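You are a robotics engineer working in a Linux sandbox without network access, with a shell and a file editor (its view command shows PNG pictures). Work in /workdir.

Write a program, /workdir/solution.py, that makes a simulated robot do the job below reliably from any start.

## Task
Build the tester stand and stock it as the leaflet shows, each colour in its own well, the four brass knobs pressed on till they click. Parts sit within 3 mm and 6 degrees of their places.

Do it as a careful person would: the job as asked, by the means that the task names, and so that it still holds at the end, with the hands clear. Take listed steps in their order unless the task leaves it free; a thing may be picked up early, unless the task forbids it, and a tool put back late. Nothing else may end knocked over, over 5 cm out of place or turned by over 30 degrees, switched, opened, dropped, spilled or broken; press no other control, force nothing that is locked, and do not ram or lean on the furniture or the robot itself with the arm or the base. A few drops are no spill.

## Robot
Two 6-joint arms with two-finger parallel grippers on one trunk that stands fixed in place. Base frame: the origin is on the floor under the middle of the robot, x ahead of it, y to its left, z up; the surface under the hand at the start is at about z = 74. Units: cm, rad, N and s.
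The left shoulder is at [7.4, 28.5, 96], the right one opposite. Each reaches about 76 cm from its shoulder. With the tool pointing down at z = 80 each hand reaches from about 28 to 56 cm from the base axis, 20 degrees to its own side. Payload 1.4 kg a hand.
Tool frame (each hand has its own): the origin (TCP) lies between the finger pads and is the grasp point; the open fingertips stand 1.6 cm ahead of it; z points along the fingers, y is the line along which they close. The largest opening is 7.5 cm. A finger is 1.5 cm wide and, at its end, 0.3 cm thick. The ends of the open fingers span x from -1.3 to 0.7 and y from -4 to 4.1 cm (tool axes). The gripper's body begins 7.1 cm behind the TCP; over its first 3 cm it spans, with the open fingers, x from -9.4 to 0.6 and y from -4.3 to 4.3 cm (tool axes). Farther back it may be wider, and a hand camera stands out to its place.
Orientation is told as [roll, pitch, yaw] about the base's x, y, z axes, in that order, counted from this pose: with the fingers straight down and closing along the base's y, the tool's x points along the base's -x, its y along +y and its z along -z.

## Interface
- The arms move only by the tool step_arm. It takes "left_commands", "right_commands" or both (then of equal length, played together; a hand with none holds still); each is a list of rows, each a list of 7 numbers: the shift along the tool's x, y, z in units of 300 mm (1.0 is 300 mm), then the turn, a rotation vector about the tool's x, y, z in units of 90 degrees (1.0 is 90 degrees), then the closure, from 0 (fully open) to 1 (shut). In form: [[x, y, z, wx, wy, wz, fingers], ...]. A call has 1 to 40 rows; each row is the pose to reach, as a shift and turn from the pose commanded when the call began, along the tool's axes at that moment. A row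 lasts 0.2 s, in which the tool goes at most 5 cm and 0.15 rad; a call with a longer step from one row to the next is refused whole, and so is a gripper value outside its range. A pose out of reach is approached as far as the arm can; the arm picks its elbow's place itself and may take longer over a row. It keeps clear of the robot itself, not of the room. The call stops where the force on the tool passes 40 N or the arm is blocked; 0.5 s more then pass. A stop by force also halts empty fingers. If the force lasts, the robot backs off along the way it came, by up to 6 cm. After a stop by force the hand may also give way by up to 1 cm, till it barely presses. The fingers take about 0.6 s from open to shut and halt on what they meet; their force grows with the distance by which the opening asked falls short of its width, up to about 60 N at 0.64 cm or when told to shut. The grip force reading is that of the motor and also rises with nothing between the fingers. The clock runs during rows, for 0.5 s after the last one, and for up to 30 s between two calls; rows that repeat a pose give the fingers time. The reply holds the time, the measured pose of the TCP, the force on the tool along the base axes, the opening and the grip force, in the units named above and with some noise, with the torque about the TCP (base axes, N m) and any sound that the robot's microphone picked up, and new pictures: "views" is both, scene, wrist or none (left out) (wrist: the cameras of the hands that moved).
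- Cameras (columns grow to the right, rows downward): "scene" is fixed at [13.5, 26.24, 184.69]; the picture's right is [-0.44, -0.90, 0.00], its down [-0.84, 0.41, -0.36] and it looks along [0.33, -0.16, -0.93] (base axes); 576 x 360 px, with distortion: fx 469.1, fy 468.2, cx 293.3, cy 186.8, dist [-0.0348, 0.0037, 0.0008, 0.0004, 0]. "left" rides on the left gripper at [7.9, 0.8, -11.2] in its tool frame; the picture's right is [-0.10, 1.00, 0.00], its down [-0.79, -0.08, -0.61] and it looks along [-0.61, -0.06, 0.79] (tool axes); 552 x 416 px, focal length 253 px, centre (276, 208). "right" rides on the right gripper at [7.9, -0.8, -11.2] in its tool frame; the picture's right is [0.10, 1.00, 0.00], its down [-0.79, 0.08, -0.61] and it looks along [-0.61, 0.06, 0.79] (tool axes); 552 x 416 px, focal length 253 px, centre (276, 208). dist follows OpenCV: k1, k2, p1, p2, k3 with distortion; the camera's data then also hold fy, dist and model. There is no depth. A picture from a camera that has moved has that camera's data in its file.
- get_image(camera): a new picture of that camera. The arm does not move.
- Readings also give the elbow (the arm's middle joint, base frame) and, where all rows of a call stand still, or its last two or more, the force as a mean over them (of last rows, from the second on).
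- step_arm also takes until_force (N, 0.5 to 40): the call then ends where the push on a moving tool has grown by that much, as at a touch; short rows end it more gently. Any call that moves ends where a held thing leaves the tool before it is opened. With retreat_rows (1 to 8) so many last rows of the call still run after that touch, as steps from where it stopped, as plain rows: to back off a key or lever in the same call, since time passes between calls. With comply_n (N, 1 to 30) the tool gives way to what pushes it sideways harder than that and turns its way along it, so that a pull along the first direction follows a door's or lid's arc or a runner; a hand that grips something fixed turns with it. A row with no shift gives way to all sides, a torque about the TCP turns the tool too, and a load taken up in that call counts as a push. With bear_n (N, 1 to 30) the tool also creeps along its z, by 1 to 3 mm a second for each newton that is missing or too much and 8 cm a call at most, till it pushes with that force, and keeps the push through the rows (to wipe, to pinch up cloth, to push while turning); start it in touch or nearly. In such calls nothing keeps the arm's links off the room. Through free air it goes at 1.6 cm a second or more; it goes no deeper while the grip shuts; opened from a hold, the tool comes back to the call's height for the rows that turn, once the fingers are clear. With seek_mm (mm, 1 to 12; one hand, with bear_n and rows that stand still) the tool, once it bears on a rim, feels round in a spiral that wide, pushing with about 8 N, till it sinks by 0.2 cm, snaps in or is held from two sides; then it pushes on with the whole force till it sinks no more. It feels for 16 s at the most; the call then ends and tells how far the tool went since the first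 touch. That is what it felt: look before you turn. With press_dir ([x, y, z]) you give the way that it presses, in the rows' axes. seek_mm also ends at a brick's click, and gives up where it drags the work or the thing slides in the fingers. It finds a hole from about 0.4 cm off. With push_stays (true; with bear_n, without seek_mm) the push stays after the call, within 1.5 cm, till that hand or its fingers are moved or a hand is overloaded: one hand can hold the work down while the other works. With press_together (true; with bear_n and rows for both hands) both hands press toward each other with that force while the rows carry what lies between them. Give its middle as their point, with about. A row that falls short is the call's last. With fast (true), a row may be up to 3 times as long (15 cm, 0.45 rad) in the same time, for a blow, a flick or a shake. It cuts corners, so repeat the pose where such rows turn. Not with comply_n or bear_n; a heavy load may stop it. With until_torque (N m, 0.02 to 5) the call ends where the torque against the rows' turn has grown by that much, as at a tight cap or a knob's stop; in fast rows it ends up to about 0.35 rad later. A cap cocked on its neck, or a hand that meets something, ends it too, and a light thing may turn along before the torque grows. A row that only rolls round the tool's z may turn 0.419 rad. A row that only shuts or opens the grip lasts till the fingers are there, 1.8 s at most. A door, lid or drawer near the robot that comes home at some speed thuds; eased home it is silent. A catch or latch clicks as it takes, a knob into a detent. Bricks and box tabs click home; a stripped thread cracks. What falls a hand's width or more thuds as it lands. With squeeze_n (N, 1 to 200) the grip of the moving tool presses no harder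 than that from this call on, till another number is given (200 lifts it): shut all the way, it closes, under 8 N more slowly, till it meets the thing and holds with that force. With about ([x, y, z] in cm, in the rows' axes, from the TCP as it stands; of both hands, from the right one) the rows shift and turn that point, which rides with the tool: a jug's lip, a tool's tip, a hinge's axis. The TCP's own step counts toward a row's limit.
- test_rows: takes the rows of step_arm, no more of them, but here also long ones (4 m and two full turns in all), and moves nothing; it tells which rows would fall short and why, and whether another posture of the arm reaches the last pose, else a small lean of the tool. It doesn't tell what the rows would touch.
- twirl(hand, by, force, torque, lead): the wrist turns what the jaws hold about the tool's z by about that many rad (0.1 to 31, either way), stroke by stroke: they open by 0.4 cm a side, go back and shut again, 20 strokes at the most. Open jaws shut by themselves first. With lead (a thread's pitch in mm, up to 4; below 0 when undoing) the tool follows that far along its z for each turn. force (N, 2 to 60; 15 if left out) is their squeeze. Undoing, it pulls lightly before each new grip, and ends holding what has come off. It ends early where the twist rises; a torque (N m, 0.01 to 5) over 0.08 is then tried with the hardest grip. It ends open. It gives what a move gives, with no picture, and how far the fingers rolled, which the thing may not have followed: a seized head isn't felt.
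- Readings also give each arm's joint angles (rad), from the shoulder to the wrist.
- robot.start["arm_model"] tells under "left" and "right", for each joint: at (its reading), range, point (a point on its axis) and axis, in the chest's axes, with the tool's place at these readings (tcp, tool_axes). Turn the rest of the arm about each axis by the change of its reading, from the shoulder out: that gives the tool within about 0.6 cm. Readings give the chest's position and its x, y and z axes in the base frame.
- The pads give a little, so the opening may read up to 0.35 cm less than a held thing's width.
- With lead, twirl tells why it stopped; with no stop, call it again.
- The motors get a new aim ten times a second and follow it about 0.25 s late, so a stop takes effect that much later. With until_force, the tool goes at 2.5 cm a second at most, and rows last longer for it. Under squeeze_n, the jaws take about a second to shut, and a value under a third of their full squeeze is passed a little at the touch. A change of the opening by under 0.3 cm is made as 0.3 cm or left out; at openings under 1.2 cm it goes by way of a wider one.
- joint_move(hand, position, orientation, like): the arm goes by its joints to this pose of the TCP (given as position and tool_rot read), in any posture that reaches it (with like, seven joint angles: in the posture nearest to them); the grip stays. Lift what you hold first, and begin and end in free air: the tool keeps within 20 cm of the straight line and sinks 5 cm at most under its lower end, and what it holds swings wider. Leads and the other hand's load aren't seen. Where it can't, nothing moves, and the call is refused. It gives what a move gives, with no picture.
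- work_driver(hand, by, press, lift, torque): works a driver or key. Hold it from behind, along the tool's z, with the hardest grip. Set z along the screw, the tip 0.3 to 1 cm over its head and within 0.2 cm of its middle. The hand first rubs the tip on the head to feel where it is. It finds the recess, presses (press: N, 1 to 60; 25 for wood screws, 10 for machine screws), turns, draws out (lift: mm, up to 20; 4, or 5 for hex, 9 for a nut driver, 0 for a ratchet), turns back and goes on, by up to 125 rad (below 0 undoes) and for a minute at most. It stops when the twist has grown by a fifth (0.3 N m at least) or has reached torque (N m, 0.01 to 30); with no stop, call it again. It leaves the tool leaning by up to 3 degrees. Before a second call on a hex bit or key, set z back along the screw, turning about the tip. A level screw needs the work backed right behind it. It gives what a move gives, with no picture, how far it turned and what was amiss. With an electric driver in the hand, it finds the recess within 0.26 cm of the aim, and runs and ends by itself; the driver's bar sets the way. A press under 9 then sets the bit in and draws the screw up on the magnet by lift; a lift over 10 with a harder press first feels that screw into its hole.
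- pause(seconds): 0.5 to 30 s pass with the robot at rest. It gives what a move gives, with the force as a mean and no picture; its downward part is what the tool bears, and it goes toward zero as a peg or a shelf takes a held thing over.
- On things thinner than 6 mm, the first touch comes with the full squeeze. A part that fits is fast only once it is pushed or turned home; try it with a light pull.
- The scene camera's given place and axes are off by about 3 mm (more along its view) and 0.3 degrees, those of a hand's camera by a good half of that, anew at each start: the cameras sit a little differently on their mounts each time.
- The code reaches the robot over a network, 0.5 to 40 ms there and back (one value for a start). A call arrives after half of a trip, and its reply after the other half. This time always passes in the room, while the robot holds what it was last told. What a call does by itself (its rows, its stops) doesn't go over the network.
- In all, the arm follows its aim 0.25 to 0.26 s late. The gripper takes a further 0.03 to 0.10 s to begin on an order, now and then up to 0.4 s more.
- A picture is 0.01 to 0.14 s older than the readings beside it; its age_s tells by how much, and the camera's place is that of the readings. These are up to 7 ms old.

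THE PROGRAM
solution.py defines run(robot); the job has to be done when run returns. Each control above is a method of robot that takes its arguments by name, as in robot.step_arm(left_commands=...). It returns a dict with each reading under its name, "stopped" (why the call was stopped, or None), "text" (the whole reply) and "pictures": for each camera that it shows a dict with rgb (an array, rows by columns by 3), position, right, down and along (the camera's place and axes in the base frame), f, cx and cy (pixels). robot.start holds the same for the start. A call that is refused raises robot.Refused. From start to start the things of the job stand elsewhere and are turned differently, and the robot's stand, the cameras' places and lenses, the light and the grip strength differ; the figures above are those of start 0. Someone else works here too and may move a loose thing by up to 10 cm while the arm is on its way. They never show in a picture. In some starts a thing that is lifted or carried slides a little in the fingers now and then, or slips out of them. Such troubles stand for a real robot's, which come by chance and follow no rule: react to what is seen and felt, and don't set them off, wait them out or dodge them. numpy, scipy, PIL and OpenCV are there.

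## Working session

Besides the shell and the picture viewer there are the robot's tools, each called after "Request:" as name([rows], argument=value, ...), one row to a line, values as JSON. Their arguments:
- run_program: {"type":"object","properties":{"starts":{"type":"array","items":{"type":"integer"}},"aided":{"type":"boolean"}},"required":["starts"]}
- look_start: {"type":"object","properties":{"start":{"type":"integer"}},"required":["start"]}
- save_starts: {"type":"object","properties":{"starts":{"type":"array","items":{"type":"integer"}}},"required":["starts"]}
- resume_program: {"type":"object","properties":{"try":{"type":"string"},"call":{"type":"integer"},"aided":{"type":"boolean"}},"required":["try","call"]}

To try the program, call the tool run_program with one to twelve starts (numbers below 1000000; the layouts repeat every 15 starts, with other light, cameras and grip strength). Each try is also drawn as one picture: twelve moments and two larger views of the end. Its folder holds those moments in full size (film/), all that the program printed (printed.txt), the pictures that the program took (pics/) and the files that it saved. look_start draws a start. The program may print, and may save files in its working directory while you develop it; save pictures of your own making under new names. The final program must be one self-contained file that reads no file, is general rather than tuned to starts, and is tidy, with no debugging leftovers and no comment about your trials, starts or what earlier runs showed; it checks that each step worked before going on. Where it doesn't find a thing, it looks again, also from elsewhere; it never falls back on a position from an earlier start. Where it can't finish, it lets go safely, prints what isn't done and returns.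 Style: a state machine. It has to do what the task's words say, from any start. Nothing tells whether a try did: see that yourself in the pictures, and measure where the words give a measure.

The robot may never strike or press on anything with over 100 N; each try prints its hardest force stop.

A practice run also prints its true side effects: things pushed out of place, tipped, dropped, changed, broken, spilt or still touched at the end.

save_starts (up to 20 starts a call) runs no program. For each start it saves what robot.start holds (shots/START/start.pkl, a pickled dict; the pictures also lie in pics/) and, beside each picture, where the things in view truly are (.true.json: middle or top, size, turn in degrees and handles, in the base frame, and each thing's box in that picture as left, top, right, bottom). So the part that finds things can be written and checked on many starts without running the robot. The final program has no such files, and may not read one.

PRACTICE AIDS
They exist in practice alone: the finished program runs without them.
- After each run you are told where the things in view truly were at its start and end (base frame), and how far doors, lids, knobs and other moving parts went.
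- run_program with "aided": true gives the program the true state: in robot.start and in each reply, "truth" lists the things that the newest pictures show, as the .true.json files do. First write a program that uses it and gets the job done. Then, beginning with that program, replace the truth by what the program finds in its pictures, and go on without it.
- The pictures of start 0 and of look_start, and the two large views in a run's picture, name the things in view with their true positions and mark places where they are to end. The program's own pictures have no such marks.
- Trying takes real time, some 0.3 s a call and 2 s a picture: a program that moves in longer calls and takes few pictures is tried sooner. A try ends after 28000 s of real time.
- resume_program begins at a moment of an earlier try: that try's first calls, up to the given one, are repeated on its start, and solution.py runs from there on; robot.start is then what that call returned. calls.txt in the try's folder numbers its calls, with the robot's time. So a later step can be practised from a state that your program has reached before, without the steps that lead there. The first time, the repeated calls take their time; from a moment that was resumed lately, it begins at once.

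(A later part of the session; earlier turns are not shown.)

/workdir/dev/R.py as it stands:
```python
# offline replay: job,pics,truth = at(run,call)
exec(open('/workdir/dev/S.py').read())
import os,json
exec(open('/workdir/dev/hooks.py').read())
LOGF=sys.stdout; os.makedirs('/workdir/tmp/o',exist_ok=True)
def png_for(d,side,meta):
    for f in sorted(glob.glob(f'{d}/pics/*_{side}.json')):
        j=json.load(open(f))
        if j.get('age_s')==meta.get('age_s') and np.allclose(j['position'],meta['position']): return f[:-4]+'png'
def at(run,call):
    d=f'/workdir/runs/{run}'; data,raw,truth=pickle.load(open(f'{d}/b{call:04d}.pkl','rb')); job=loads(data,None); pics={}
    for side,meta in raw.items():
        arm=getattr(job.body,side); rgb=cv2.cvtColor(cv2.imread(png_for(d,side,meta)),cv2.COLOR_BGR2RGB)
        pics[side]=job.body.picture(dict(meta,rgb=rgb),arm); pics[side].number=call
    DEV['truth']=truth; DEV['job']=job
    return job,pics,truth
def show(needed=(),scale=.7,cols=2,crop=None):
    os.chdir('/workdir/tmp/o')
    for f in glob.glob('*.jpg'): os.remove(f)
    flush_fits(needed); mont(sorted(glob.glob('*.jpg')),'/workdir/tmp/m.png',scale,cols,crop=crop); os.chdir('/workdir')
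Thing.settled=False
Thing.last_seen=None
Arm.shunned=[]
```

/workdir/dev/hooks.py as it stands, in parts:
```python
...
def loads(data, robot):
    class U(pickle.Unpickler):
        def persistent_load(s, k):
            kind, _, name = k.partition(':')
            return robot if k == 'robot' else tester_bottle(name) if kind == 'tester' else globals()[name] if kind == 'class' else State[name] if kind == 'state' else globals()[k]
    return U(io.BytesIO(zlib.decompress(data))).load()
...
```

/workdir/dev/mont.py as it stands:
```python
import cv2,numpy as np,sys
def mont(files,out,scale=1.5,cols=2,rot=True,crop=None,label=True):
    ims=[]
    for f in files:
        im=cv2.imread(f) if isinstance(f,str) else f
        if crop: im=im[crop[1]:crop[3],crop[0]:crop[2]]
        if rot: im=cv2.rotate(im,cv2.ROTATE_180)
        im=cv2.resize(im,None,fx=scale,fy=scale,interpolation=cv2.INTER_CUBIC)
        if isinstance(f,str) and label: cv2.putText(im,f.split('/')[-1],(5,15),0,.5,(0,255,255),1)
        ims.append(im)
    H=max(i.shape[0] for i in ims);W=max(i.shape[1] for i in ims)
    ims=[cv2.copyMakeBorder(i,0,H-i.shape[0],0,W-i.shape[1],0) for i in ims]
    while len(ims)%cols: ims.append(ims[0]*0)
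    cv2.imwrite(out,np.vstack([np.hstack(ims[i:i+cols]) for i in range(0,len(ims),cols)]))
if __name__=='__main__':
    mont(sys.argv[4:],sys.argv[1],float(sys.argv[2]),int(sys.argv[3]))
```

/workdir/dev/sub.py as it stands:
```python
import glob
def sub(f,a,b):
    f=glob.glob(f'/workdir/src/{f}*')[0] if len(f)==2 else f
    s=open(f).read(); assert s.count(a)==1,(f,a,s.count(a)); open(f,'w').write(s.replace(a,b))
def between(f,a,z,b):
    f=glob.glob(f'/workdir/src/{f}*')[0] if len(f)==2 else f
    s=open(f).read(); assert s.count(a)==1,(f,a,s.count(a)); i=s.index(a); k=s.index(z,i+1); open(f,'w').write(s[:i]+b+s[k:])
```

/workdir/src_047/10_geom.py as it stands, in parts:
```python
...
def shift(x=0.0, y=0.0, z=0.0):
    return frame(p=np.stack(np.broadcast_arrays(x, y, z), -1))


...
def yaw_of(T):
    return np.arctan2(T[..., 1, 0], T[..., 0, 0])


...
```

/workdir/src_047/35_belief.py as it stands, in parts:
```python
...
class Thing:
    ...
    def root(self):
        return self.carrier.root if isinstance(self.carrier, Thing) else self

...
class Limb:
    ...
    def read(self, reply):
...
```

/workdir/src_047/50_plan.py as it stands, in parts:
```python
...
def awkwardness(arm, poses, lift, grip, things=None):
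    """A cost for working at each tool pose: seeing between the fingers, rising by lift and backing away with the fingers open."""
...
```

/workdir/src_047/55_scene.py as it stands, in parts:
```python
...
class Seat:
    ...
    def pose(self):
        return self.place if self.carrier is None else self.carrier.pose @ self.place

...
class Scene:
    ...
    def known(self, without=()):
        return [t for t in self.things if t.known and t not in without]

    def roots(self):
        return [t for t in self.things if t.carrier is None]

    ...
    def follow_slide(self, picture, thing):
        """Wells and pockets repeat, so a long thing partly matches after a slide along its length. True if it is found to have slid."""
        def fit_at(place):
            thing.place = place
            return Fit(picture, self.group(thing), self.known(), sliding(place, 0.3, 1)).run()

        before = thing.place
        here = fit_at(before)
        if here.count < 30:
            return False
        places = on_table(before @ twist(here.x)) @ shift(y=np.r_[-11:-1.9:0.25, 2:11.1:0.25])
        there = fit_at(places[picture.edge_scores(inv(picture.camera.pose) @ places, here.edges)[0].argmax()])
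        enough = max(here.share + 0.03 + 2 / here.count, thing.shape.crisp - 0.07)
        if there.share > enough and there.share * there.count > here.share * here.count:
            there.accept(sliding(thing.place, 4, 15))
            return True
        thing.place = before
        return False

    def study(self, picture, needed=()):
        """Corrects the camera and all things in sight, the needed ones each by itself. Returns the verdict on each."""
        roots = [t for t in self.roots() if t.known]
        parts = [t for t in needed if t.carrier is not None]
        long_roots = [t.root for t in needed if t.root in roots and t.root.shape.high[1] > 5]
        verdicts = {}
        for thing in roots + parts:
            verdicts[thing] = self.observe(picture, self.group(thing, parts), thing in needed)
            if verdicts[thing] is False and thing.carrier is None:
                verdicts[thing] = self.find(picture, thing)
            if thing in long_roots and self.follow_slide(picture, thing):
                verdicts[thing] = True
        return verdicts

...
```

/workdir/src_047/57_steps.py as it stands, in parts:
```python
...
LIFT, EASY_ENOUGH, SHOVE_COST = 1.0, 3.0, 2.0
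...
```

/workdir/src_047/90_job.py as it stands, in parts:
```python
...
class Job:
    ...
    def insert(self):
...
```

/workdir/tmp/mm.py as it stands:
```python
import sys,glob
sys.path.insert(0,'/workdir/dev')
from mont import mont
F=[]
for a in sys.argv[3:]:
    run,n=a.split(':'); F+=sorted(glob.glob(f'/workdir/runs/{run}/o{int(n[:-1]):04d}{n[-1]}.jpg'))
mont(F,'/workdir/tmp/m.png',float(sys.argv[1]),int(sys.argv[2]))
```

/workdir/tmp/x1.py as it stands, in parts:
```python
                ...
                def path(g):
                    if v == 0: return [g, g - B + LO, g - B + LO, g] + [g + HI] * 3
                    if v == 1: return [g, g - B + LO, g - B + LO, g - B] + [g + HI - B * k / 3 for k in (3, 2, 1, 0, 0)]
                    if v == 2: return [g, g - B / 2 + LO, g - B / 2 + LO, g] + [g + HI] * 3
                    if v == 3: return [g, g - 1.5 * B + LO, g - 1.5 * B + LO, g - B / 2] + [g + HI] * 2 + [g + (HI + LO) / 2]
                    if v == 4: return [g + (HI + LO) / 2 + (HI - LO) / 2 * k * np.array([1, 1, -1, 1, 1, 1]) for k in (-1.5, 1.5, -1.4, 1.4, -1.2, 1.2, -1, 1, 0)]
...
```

```bash
cd /workdir; python3 - <<'EOF'
import sys; sys.path.insert(0,'dev')
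from sub import *
sub('55','''        if here.count < 30:
            return False
''','''        if here.count < 80:
            return False
''')
sub('55','''there.share * there.count > here.share * here.count:''','''there.share * there.count > here.share * here.count + 8:''')
sub('55','''        long_roots = [t.root for t in needed if t.root in roots and t.root.shape.high[1] > 5]
''','''        repetitive = {t.root for t in needed} & {self.lower, self.upper, self.rack, self.tray} & set(roots)
''')
sub('55','''if thing in long_roots and''','''if thing in repetitive and''')
EOF
cat > tmp/f118.py <<'EOF'
exec(open('/workdir/dev/R.py').read())
for c in(424,433,440,674):
  for f in sorted(glob.glob(f'/workdir/runs/047_start118/s{c:04d}_plan*.pkl'))[:1]:
    job=loads(open(f,'rb').read(),None); S=job.scene; t=S.testers['blue']; print(f,t.pose)
    for o in S.roots(): print('  ',o.name,o.pose[:2,3],np.degrees(yaw_of(o.pose)).round())
    site=shift(z=-0.55)@t.pose; g=t.grip.fallen
    for arm in job.arms:
        P=(site@g.spins)[None]@g.poses[:,None]
        a=awkwardness(arm,P,LIFT,g); b=awkwardness(arm,P,LIFT,g,[]); d=awkwardness(arm,P,LIFT,g,S.known(without=[t]))
        print(arm.side,'reach',a.min(1),'\n table',b.min(1),'\n things',d.min(1))
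EOF
python3 tmp/f118.py; grep -n "== c4[1-4]" runs/047_start118/log.txt | cut -c1-120;  python3 tmp/mm.py 0.5 3 047_start118:676r 047_start118:678r 047_start118:680r
```

```text
/workdir/runs/047_start118/s0674_plan.pkl [[  0.    -0.34  -0.94  44.11]
 [ -0.    -0.94   0.34 -30.37]
 [ -1.    -0.    -0.    75.57]
 [  0.     0.     0.     1.  ]]
   base [ 45.13 -10.11] 12.0
   rack [63.99 25.22] 22.0
   tray [ 59.47 -38.38] -8.0
   easel [ 71.51 -15.84] 1.0
   blue tester [ 44.11 -30.37] -20.0
left reach [0.2  0.09 0.09 0.09 0.1  0.3  0.32 0.35 0.41 0.51 0.83 2.22  inf  inf] 
 table [ inf  inf  inf  inf 5.49  inf  inf  inf  inf  inf  inf  inf  inf  inf] 
 things [inf inf inf inf inf inf inf inf inf inf inf inf inf inf]
right reach [0.04 0.14 0.23 0.34 0.46 2.34 1.57 2.08 1.95 2.68  inf 2.45  inf  inf] 
 table [1.01 2.04 3.22 5.72  inf  inf  inf  inf  inf  inf  inf  inf  inf  inf] 
 things [inf inf inf inf inf inf inf inf inf inf inf inf inf inf]
691:== c411 t837 RELEASE orange tester (10)
699:== c415 t843 PLAN blue tester (9)
702:== c415 t843 PICK blue tester (9)
715:== c423 t861 CARRY blue tester (9)
717:== c424 t864 RECOVER blue tester (9) TROUBLE the right arm stopped in row 8 (right hand): the held thing left the to
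721:== c427 t868 SEARCH blue tester (9)
731:== c436 t887 PLAN blue tester (9)
733:== c436 t887 PLAN_RIGHTING blue tester (9)
734:== c436 t887 PLAN pink tester (9)
737:== c436 t887 PICK pink tester (9)
750:== c444 t904 CARRY pink tester (9)
757:== c448 t920 ALIGN pink tester (9)
```

View /workdir/tmp/m.png

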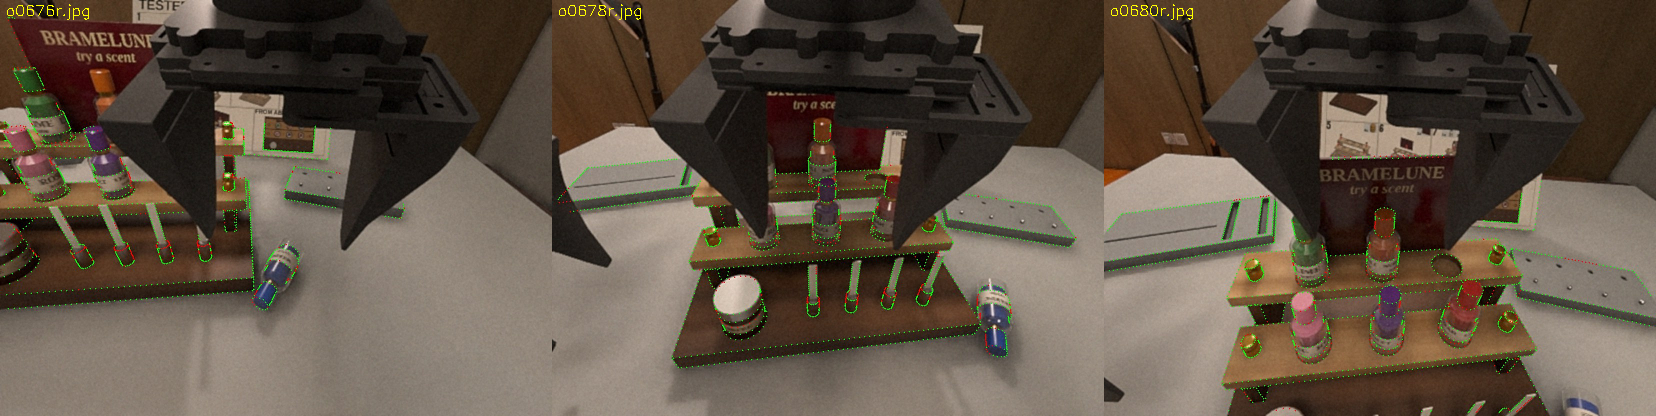

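```bash
cd /workdir && ls && wc -l src/*.py && cat src/90_job.py
```

```text
dev
pics
runs
shots
solution.py
src
src_029
src_030
src_031
src_032a
src_033
src_035
src_040
src_041
src_045
src_047
start0
tmp
   122 src/10_geom.py
    71 src/20_kin.py
    96 src/30_shapes.py
    74 src/32_parts.py
   197 src/35_belief.py
   269 src/40_vision.py
   228 src/50_plan.py
   215 src/55_scene.py
   193 src/57_steps.py
   320 src/60_arm.py
   513 src/90_job.py
  2298 total


# ---------------------------------------------------------------- the job

VIEWS = [(29, 30, 101, 0, 12), (42, 30, 98, 0, 28), (34, 10, 98, -15, 20), (30, 42, 100, 25, 25), (24, 14, 102, -40, 8)]
PARKS = [VIEWS[0], VIEWS[3], (22, 52, 102, 50, 20)]
GRASP_LEEWAY = np.r_[0.2, 0.13, 0.16, rad([1.5, 3.0, 1.5])]
WATCH_ANGLES = [(80, 35), (60, 22), (95, 24)]
HOVER, MOST_SLIDE = 0.7, 0.7
MOST_MISHAPS, REGRASP_EVERY, MOST_SHOVES, MOST_NUDGES = 12, 4, 6, 5


class State(Enum):
    SURVEY = auto()
    CALIBRATE = auto()
    READ_LEAFLET = auto()
    PLAN = auto()
    PLAN_RIGHTING = auto()
    SHOVE = auto()
    PICK = auto()
    CARRY = auto()
    ALIGN = auto()
    INSERT = auto()
    PRESS = auto()
    RELEASE = auto()
    PUT_BACK = auto()
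    RECOVER = auto()
    SEARCH = auto()
    GIVE_UP = auto()
    INSPECT = auto()
    STRAIGHTEN = auto()
    FINISH = auto()
    DONE = auto()


def view_joints(arm, view):
    x, y, z, yaw, pitch = view
    return arm.joints_for(tool_pose((x, MIRROR[arm.side] * y, z), MIRROR[arm.side] * rad(yaw), rad(pitch)))


def seat_leeway(thing):
    """How exactly a thing has to be lined up with its seat, as a twist about the middle of its underside."""
    x, y, _ = thing.shape.high
    turn = rad(10) if thing.grip.round else min(0.05 / max(x, y), rad(2))
    return np.r_[0.07, 0.07, 0.02, np.minimum([0.12 / y, 0.12 / x], rad(1.5)), turn]


class Job:
    """A state machine: each state is the method of the same name, which returns the next state."""

    def __init__(self, robot):
        self.belief = Belief()
        self.body, self.scene = Body(robot, self.belief), Scene(self.belief)
        self.arms, self.state = self.body.arms, State.SURVEY
        self.asked, self.steps = [], []
        self.step = self.grasp = self.shoving = self.origin = self.pinch_height = self.spin = self.trouble = None
        self.mishaps = self.shoves = self.inspections = 0

    def run(self):
        while self.state is not State.DONE:
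            try:
                self.state = getattr(self, self.state.name.lower())()
            except Trouble as trouble:
                self.trouble, self.mishaps = trouble, self.mishaps + 1
                self.state = State.RECOVER if self.mishaps <= MOST_MISHAPS else State.GIVE_UP

    # ---- helpers

    @property
    def arm(self):
        return self.grasp.arm

    def look(self, arms, *needed):
        """Each needed thing has to be where it was: seen or, if it is hidden, held or resting on something that is seen."""
        before = [thing.pose for thing in needed]
        pictures = self.body.pictures(*arms)
        verdicts = [self.scene.study(picture, needed) for picture in pictures]
        for thing, pose in zip(needed, before):
            if thing.carrier not in self.arms and norm((thing.pose - pose)[:3, 3]) > 1.8:
                raise Trouble(f"the {thing.name} has been moved")
            own, roots = ([verdict.get(t) for verdict in verdicts] for t in (thing, thing.root))
            if not any(own) and (False in own or not any(roots) and thing.carrier not in self.arms):
                raise Trouble(f"the {thing.name} isn't to be seen")
        return pictures

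    def look_for(self, thing):
        """Looks from several sides at where a thing should be or, if it is lost, was last seen.

        True if it shows, or if it may be hidden on something that shows; for a part just placed, most views have to leave that open.
        """
        lost, hidden, absent = not thing.known, 0, 0
        middle = thing.last_seen[None, :3, 3] if lost else apply(thing.pose, [thing.shape.middle])
        for bearing, slope in ((0, 50), (35, 42), (-35, 42)):
            arm = self.body.left if middle[0, 1] > bearing / 5 else self.body.right
            with suppress(Trouble):
                picture, verdicts = self.view(arm, middle, rad(bearing), slope, 28, *([] if lost else [thing]))
                if picture and (self.scene.find(picture, thing) if lost else verdicts[thing]):
                    return True
                absent += verdicts.get(thing) is False
                hidden += verdicts.get(thing) is None and bool(verdicts.get(thing.root))
        just_placed = thing.root is self.scene.base and not thing.settled
        return hidden >= max(absent * just_placed, 1)

    def park(self, arm, clear_of):
        """Takes an arm to the post that is farthest from some joints of the other one."""
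        posts = [view_joints(arm, view) for view in PARKS]
        arm.travel(max(posts, key=lambda post: min(arm.other.gap_to_other(clear_of, post).min(), 5)), self.scene.known())

    def travel(self, arm, goal):
        """Takes an arm to the goal. If the way isn't clear, the other arm is parked and, if need be, this one before it."""
        way = np.linspace(arm.q, goal, 10)[1:]
        if arm.gap_to_other(way, arm.other.q).min() > 1.5:
            with suppress(NoWay):
                return arm.travel(goal, self.scene.known())
        try:
            self.park(arm.other, way)
            return arm.travel(goal, self.scene.known())
        except NoWay:
            if arm.load:
                raise
        self.park(arm, arm.other.q[None])
        self.park(arm.other, np.linspace(arm.q, goal, 10)[1:])
        return arm.travel(goal, self.scene.known())

    def head_for(self, hold, distance):
        """Takes the working hand to where it stands off from a tool pose. One to which there is no way is shunned in this step."""
        try:
            self.travel(self.arm, self.arm.joints_for(backed(hold, distance)))
        except NoWay:
            self.arm.shunned.append(hold)
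            raise

    def view(self, arm, points, bearing, slope, distance, *needed):
        """Takes and studies a picture of the points from about the given side. Returns it (None if out of reach) and the verdicts."""
        goal = viewpoint(arm, points, bearing, slope, distance, self.scene.known())
        if goal is None:
            return None, {}
        arm.set_opening(7.5)
        try:
            self.travel(arm, goal)
        except NoWay:
            return None, {}
        picture, = self.body.pictures(arm)
        return picture, self.scene.study(picture, needed)

    def entry(self, short=0.0, height=0.0):
        """The held thing's pose at the mouth of its seat, or short of it by a share of the way in, and higher."""
        seat = self.step.seat
        return shift(z=height) @ seat.pose @ frame(p=short * seat.way_in + seat.depth * UP) @ self.spin

    def post_watcher(self):
        """Puts the idle hand, if it can get there, where its camera sees the seat from another side than the working one."""
        step, watcher = self.step, self.arm.other
        hold = step.seat.pose @ self.spin @ inv(step.thing.place)
        x, y, _ = step.thing.shape.high
        points = apply(step.seat.pose, lattice((-x, x), (-y, y), step.seat.depth + 0.3))
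        bearing = yaw_of(hold[:3, :3] @ TOOL_DOWN)
        aside, slope = WATCH_ANGLES[self.mishaps % len(WATCH_ANGLES)]
        bearing = max(bearing + rad(aside), -0.3) if watcher.side == "right" else min(bearing - rad(aside), 0.3)
        if abs(bearing) > rad(100):
            bearing = 0.0
        planned = self.arm.joints_for(np.array([backed(hold, step.thing.grip.stand_off), hold]))
        goal = viewpoint(watcher, points, bearing, slope, 23, self.scene.known(), planned)
        if goal is not None and sweep(watcher, watcher.q, goal) > 1:
            watcher.set_opening(7.5)
            with suppress(NoWay):
                watcher.travel(goal, self.scene.known())

    def face(self, site):
        """Takes the open hand to where it stands off from its grasp, and looks. The site is the thing itself or its seat."""
        arm, thing, hold = self.arm, self.grasp.thing, self.grasp.holds[0]
        arm.set_opening(thing.grip.opening)
        self.head_for(site.pose @ hold, thing.grip.stand_off)
        self.look([arm], thing)
        if np.isinf(awkwardness(arm, (site.pose @ hold)[None], 0, thing.grip, self.scene.known(without=[thing]))[0]):
            raise Trouble(f"no room to grasp the {thing.name}")

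    def close_in(self, site):
        """Puts the open fingers round the thing."""
        arm, hold, pinch = self.arm, self.grasp.holds[0], frame(p=PINCH)
        arm.straight(backed(site.pose @ hold, 0.4), pace=0.9)
        for _ in range(2):
            arm.aim(pinch, site.pose @ hold @ pinch, GRASP_LEEWAY)
            self.look([arm], self.grasp.thing)
            if arm.miss(pinch, site.pose @ hold @ pinch, GRASP_LEEWAY, 0) < 2:
                break

    def take_hold(self):
        thing = self.grasp.thing
        self.face(thing)
        self.close_in(thing)
        self.arm.shut(thing.grip.squeeze)
        if not self.arm.holds(thing):
            raise Trouble(f"the fingers didn't close on the {thing.name}")

    def load_height(self):
        """How high the lowest corner of the held thing is over the mouth of its seat."""
        thing, seat = self.step.thing, self.step.seat
        x, y, _ = thing.shape.high
        return apply(thing.pose, lattice((-x, x), (-y, y), 0))[:, 2].min() - seat.pose[2, 3] - seat.depth

    def pinched_at(self):
        """How high on the held thing the fingers are."""
        return apply(inv(self.step.thing.place), PINCH)[2]

    def let_go(self):
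        arm, grip = self.arm, self.grasp.thing.grip
        arm.load = None
        arm.rest()
        arm.set_opening(grip.opening)
        arm.rest(3)
        with suppress(NoWay):
            arm.withdraw(grip.stand_off)

    def start_afresh(self):
        self.mishaps = self.shoves = 0
        for arm in self.arms:
            arm.shunned.clear()

    def step_done(self):
        step = self.steps.pop(0)
        if not step.interim:
            step.thing.settle(step.seat)
            self.start_afresh()
        return State.PLAN

    # ---- states

    def survey(self):
        for view in VIEWS:
            arms = [arm for arm in self.arms if arm.clearance(view_joints(arm, view)[None], self.scene.known())[0] > 2.5]
            for arm in arms:
                arm.set_opening(7.5)
                self.travel(arm, view_joints(arm, view))
            for picture in self.look(arms):
                for thing in self.scene.missing():
                    self.scene.find(picture, thing)
            if not self.scene.missing() and view is not VIEWS[0]:
                return State.PLAN if self.asked else State.CALIBRATE
        raise Trouble("can't find the " + ", ".join(thing.name for thing in self.scene.missing()))

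    def calibrate(self):
        """Views known things from very different postures, which tells how far each arm is off its readings."""
        scene = self.scene
        for arm, outer in zip(self.arms, (scene.rack, scene.tray)):
            for thing, bearing, slope in ((outer, 10, 20), (scene.base, -10, 68), (scene.base, -50, 30)):
                self.view(arm, apply(thing.pose, [(-3, 6 * MIRROR[arm.side], 3)]), rad(bearing) * MIRROR[arm.side], slope, 26)
            self.travel(arm, view_joints(arm, VIEWS[0]))
        return State.READ_LEAFLET

    def read_leaflet(self):
        scene = self.scene
        for distance, slope in ((22, 25), (25, 35), (21, 15), (30, 30)):
            dots = apply(scene.leaflet.pose @ shift(-0.2), [*PLAN_DOTS, BLANK_PAPER])
            arm = self.body.right if dots[0, 1] < 0 else self.body.left
            picture, _ = self.view(arm, dots, yaw_of(scene.easel.pose), slope, distance)
            testers = picture and (scene.read_plan(picture) or scene.find(picture, scene.easel) and scene.read_plan(picture))
            if testers:
                self.asked = leaflet_steps(scene, testers)
                self.steps, self.mishaps = list(self.asked), 0
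                return State.PLAN
        raise Trouble("can't read the leaflet")

    def plan(self):
        arms, scene = self.arms, self.scene
        self.step = self.grasp = None
        may_shove = self.shoves < MOST_SHOVES
        if may_shove and len(scene.group(scene.rack)) == 1 and astray(scene.rack, scene.rack.pose):
            self.shoving = shove_back(arms, scene, scene.rack) or clearing_shove(arms, scene)
            if self.shoving:
                return State.SHOVE
        if not self.steps:
            return State.INSPECT
        step = self.step = self.steps[0]
        if step.seated():
            return self.step_done()
        if self.mishaps > MOST_MISHAPS:
            raise Trouble(f"can't get a good hold of the {step.thing.name}")
        if step.thing.fallen:
            return State.PLAN_RIGHTING
        grasp = grasp_for(arms, scene, step)
        if grasp.cost > EASY_ENOUGH and step.stopover not in (None, step.thing.seat):
            self.steps.insert(0, Step(step.thing, step.stopover, interim=True))
            return State.PLAN
        if grasp.cost > EASY_ENOUGH and may_shove:
            self.shoving = helpful_shove(arms, scene, step, grasp.cost) or np.isinf(grasp.cost) and clearing_shove(arms, scene)
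            if self.shoving:
                return State.SHOVE
        if np.isinf(grasp.cost):
            raise Trouble(f"the {step.thing.name} is out of reach")
        self.grasp = grasp
        return State.PICK

    def plan_righting(self):
        """A fallen thing is stood up first. If others leave no room for that, it waits till the next of them is out of the way."""
        grasp = righting_grasp(self.arms, self.scene, self.step.thing)
        following = next((step for step in self.steps if not step.thing.fallen), None)
        if grasp.cost < (15 if following else np.inf):
            self.grasp = grasp
            return State.PICK
        if following is None:
            raise Trouble(f"the {self.step.thing.name} has fallen out of reach")
        self.steps.remove(following)
        self.steps.insert(0, following)
        return State.PLAN

    def shove(self):
        self.grasp, thing = self.shoving.grasp, self.shoving.thing
        self.shoves += 1
        self.take_hold()
        arm, start, home = self.arm, thing.pose, thing.home
        hold = inv(start) @ arm.pose
        length = sweep(arm, arm.q, arm.joints_for(self.shoving.pose @ hold))
        try:
            arm.drag(slide(start, self.shoving.pose, np.r_[np.linspace(0, 1, int(length / 1.5) + 3)[1:], 1, 1]) @ hold)
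        finally:
            thing.put(None, on_table(arm.pose @ inv(hold)), sliding(start, 0.6, 3))
            thing.shoved_from(home)
        self.let_go()
        try:
            self.look([arm], thing)
        finally:
            thing.shoved_from(home)
        return State.PLAN

    def pick(self):
        self.take_hold()
        arm, thing = self.arm, self.step.thing
        lift = self.step.sites[0][1]
        self.origin = thing.seat or Seat(None, thing.pose)
        thing.pinched_by(arm, self.grasp.holds[0])
        arm.load, self.pinch_height, self.body.clicked = thing, self.pinched_at(), False
        arm.straight(shift(z=lift + 0.5) @ arm.pose, pace=0.4, rest=1)
        self.look([arm], thing)
        return State.PUT_BACK if on_its_side(self.origin.pose) else State.CARRY

    def carry(self):
        arm, thing, seat = self.arm, self.step.thing, self.step.seat
        holds = seat.pose @ thing.grip.spins @ inv(thing.place)
        costs = awkwardness(arm, holds, seat.depth + LIFT, thing.grip, self.scene.known())
        if costs.min() > self.grasp.cost + 6 or thing.grip.stands and self.pinched_at() > self.pinch_height + MOST_SLIDE:
            return State.PUT_BACK
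        self.spin = thing.grip.spins[costs.argmin()]
        self.head_for(self.entry(1) @ inv(thing.place), 4.0)
        self.post_watcher()
        self.look(self.arms, thing, *seat.guides)
        arm.straight(self.entry(1, HOVER) @ inv(thing.place), pace=0.8, rest=1)
        if seat.way_in.any():
            arm.straight(self.entry(0.15, HOVER) @ inv(thing.place))
        if on_its_side(seat.pose):
            arm.set_down()
            return State.RELEASE
        return State.ALIGN

    def align(self):
        arm, thing = self.arm, self.step.thing
        leeway = seat_leeway(thing) * (1 if self.step.seat.depth else 2.5)
        for good_enough in (1.3, 1.5, 1.8, 2.1, 2.5, 3.0):
            arm.aim(thing.place, self.entry(), leeway, HOVER)
            self.look(self.arms, thing, *self.step.seat.guides)
            if arm.miss(thing.place, self.entry(), leeway, HOVER) < good_enough:
                return State.INSERT
            if self.load_height() < -0.1:
                break
        raise Trouble(f"can't line up the {thing.name}")

    def insert(self):
        arm, step, thing = self.arm, self.step, self.step.thing
        landing, _ = arm.nearest(thing.place, self.entry(), seat_leeway(thing), [1])
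        arm.sink(landing, step.seat.depth)
        arm.rest()
        thing.loosen(thing.slip(0.08, 1.5))
        self.look(self.arms, thing, *step.seat.guides)
        if step.seat.depth and step.error()[0] > 0.15 + 0.35 * step.seat.depth + 0.2 * step.clicks:
            thing.loosen(thing.slip(0.15, 3))
            raise Trouble(f"the {thing.name} didn't go in")
        return State.PRESS if step.clicks else State.RELEASE

    def press(self):
        arm, point = self.arm, self.step.thing.pose[:3, 3]
        goal = arm.joints_for(shift(z=-0.3) @ arm.pose)
        for force in range(6, 28, 2):
            arm.push(goal, force, point)
            if self.body.clicked:
                arm.push(goal, 3, point)
                return State.RELEASE
        raise Trouble("the knob didn't click")

    def release(self):
        step, thing = self.step, self.step.thing
        if step.seat.carrier:
            thing.hand_over(step.seat.carrier)
            thing.loosen(LEANING if thing is self.scene.board else spreads(0.1, 1.0))
            step.allow_for_drop()
        else:
            thing.put(None, step.seat.pose, sliding(step.seat.pose, 0.5, 2))
        thing.seat = step.seat.carrier and step.seat
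        self.let_go()
        self.look(self.arms, thing, *step.seat.guides)
        if not (step.clicks or step.interim or step.seated()):
            raise Trouble(f"the {thing.name} isn't seated")
        return self.step_done()

    def put_back(self):
        """Makes it the next step to set the load down, so that it can be grasped anew."""
        seat, self.grasp.cost = resting_place(self.arm, self.scene, self.origin)
        self.step = Step(self.arm.load, seat, interim=True)
        self.steps = [self.step] + [step for step in self.steps if not step.interim]
        self.pinch_height, self.mishaps = self.pinched_at(), self.mishaps + 1
        return State.CARRY

    def recover(self):
        """Gets the hand clear. A load that is still held is tried again or, now and then, put back to be grasped anew."""
        if self.grasp:
            arm, thing = self.arm, self.grasp.thing
            if arm.load and self.step.clicks and self.body.clicked:
                return State.RELEASE
            if arm.load and arm.holds(thing):
                arm.rest()
                with suppress(NoWay):
                    arm.straight(shift(z=np.clip(1.2 - self.load_height(), 0.5, 3.5)) @ arm.pose, pace=0.4)
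                self.look(self.arms, thing)
                return State.CARRY if self.mishaps % REGRASP_EVERY else State.PUT_BACK
            if arm.load:
                thing.forget()
                self.steps = [step for step in self.steps if not step.interim]
            if arm.closure == 1 or arm.clearance(arm.q[None], self.scene.known())[0] < 1:
                self.let_go()
        self.grasp = None
        return State.SEARCH if self.step else State.SURVEY

    def search(self):
        """Looks for the step's thing and its seat; what isn't where it should be is sought all over the table."""
        step = self.step
        wanted = [step.thing, *step.seat.guides]
        if step.thing.seat is step.seat and step.thing.known:
            step.allow_for_drop()
        for thing in dict.fromkeys([t.root for t in wanted] + wanted):
            if (thing.known or thing.carrier is None) and not self.look_for(thing):
                thing.forget()
        return State.SURVEY if self.scene.missing() else State.PLAN

    def give_up(self):
        """Drops the step and, if they rest on it, the later ones. A load is put back or, failing that, set down where it is."""
        print(f"Giving up: {self.trouble}.")
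        scene, step = self.scene, self.step
        self.start_afresh()
        if step is None:
            return State.FINISH
        vital, pending = step.thing in scene.structure, any(other.thing is step.thing and not other.interim for other in self.steps)
        self.steps = [other for other in self.steps if other.thing is not step.thing and other.thing.known and not vital]
        scene.things = scene.known()
        if self.grasp and self.arm.load:
            if pending:
                return State.PUT_BACK
            with suppress(Trouble):
                self.arm.set_down()
            step.thing.put(None, step.thing.pose, sliding(step.thing.pose, 1, 5))
            self.let_go()
        return State.PLAN if scene.base.known and scene.rack.known else State.FINISH

    def inspect(self):
        """Looks the stand over from both sides. A loose part that has left its seat is placed once more."""
        scene, self.inspections = self.scene, self.inspections + 1
        loose = [step for step in self.asked if step.done and not step.clicks and step.thing not in scene.structure]
        seen = set()
        for arm in self.arms:
            side = MIRROR[arm.side]
            point, bearing = apply(scene.base.pose, [(0, 5 * side, 10)]), yaw_of(scene.base.pose) - side * rad(25)
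            _, verdicts = self.view(arm, point, bearing, 30, 32, *(step.thing for step in loose))
            seen |= {step for step in loose if verdicts.get(step.thing) is not False}
        for step in loose:
            if step not in seen and not self.look_for(step.thing):
                step.thing.forget()
        if self.inspections < 2:
            self.steps = [step for step in loose if not step.done]
        if not self.steps:
            return State.STRAIGHTEN if scene.board.settled else State.FINISH
        return State.SURVEY if scene.missing() else State.PLAN

    def straighten(self):
        """The name board has play in its slot. While it leans, the fingers narrow round it, well short of a grip, and open again."""
        board = self.scene.board
        self.grasp = best_grasp(self.arms, board, [(board.seat.pose, 0, self.scene.known(without=[board]))])
        for nudges in range(MOST_NUDGES + 1 if np.isfinite(self.grasp.cost) else 0):
            board.loosen(spreads(0, (0, 4, 0)))
            self.face(board.seat)
            if tilt_of(board.place) < rad(1.1) or nudges == MOST_NUDGES:
                break
            self.close_in(board.seat)
            for width in (board.grip.size + 0.7, board.grip.opening):
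                self.arm.set_opening(width)
                self.arm.play([self.arm.command] * 8)
            self.let_go()
        return State.FINISH

    def finish(self):
        for arm in self.arms:
            with suppress(Trouble):
                arm.set_opening(7.5)
                self.travel(arm, view_joints(arm, VIEWS[0]))
        board, rack = self.scene.board, self.scene.rack
        undone = [f"the {step.thing.name}" for step in self.asked if not step.done] if self.asked else ["the whole stand"]
        if board.settled and tilt_of(board.place) > rad(2.7):
            undone.append("standing the name board upright")
        if rack.known and astray(rack, rack.pose, 1.15):
            undone.append("putting back the rack")
        print("Not done: " + ", ".join(undone) + "." if undone else "The stand is built and stocked.")
        return State.DONE


def run(robot):
    Job(robot).run()
```

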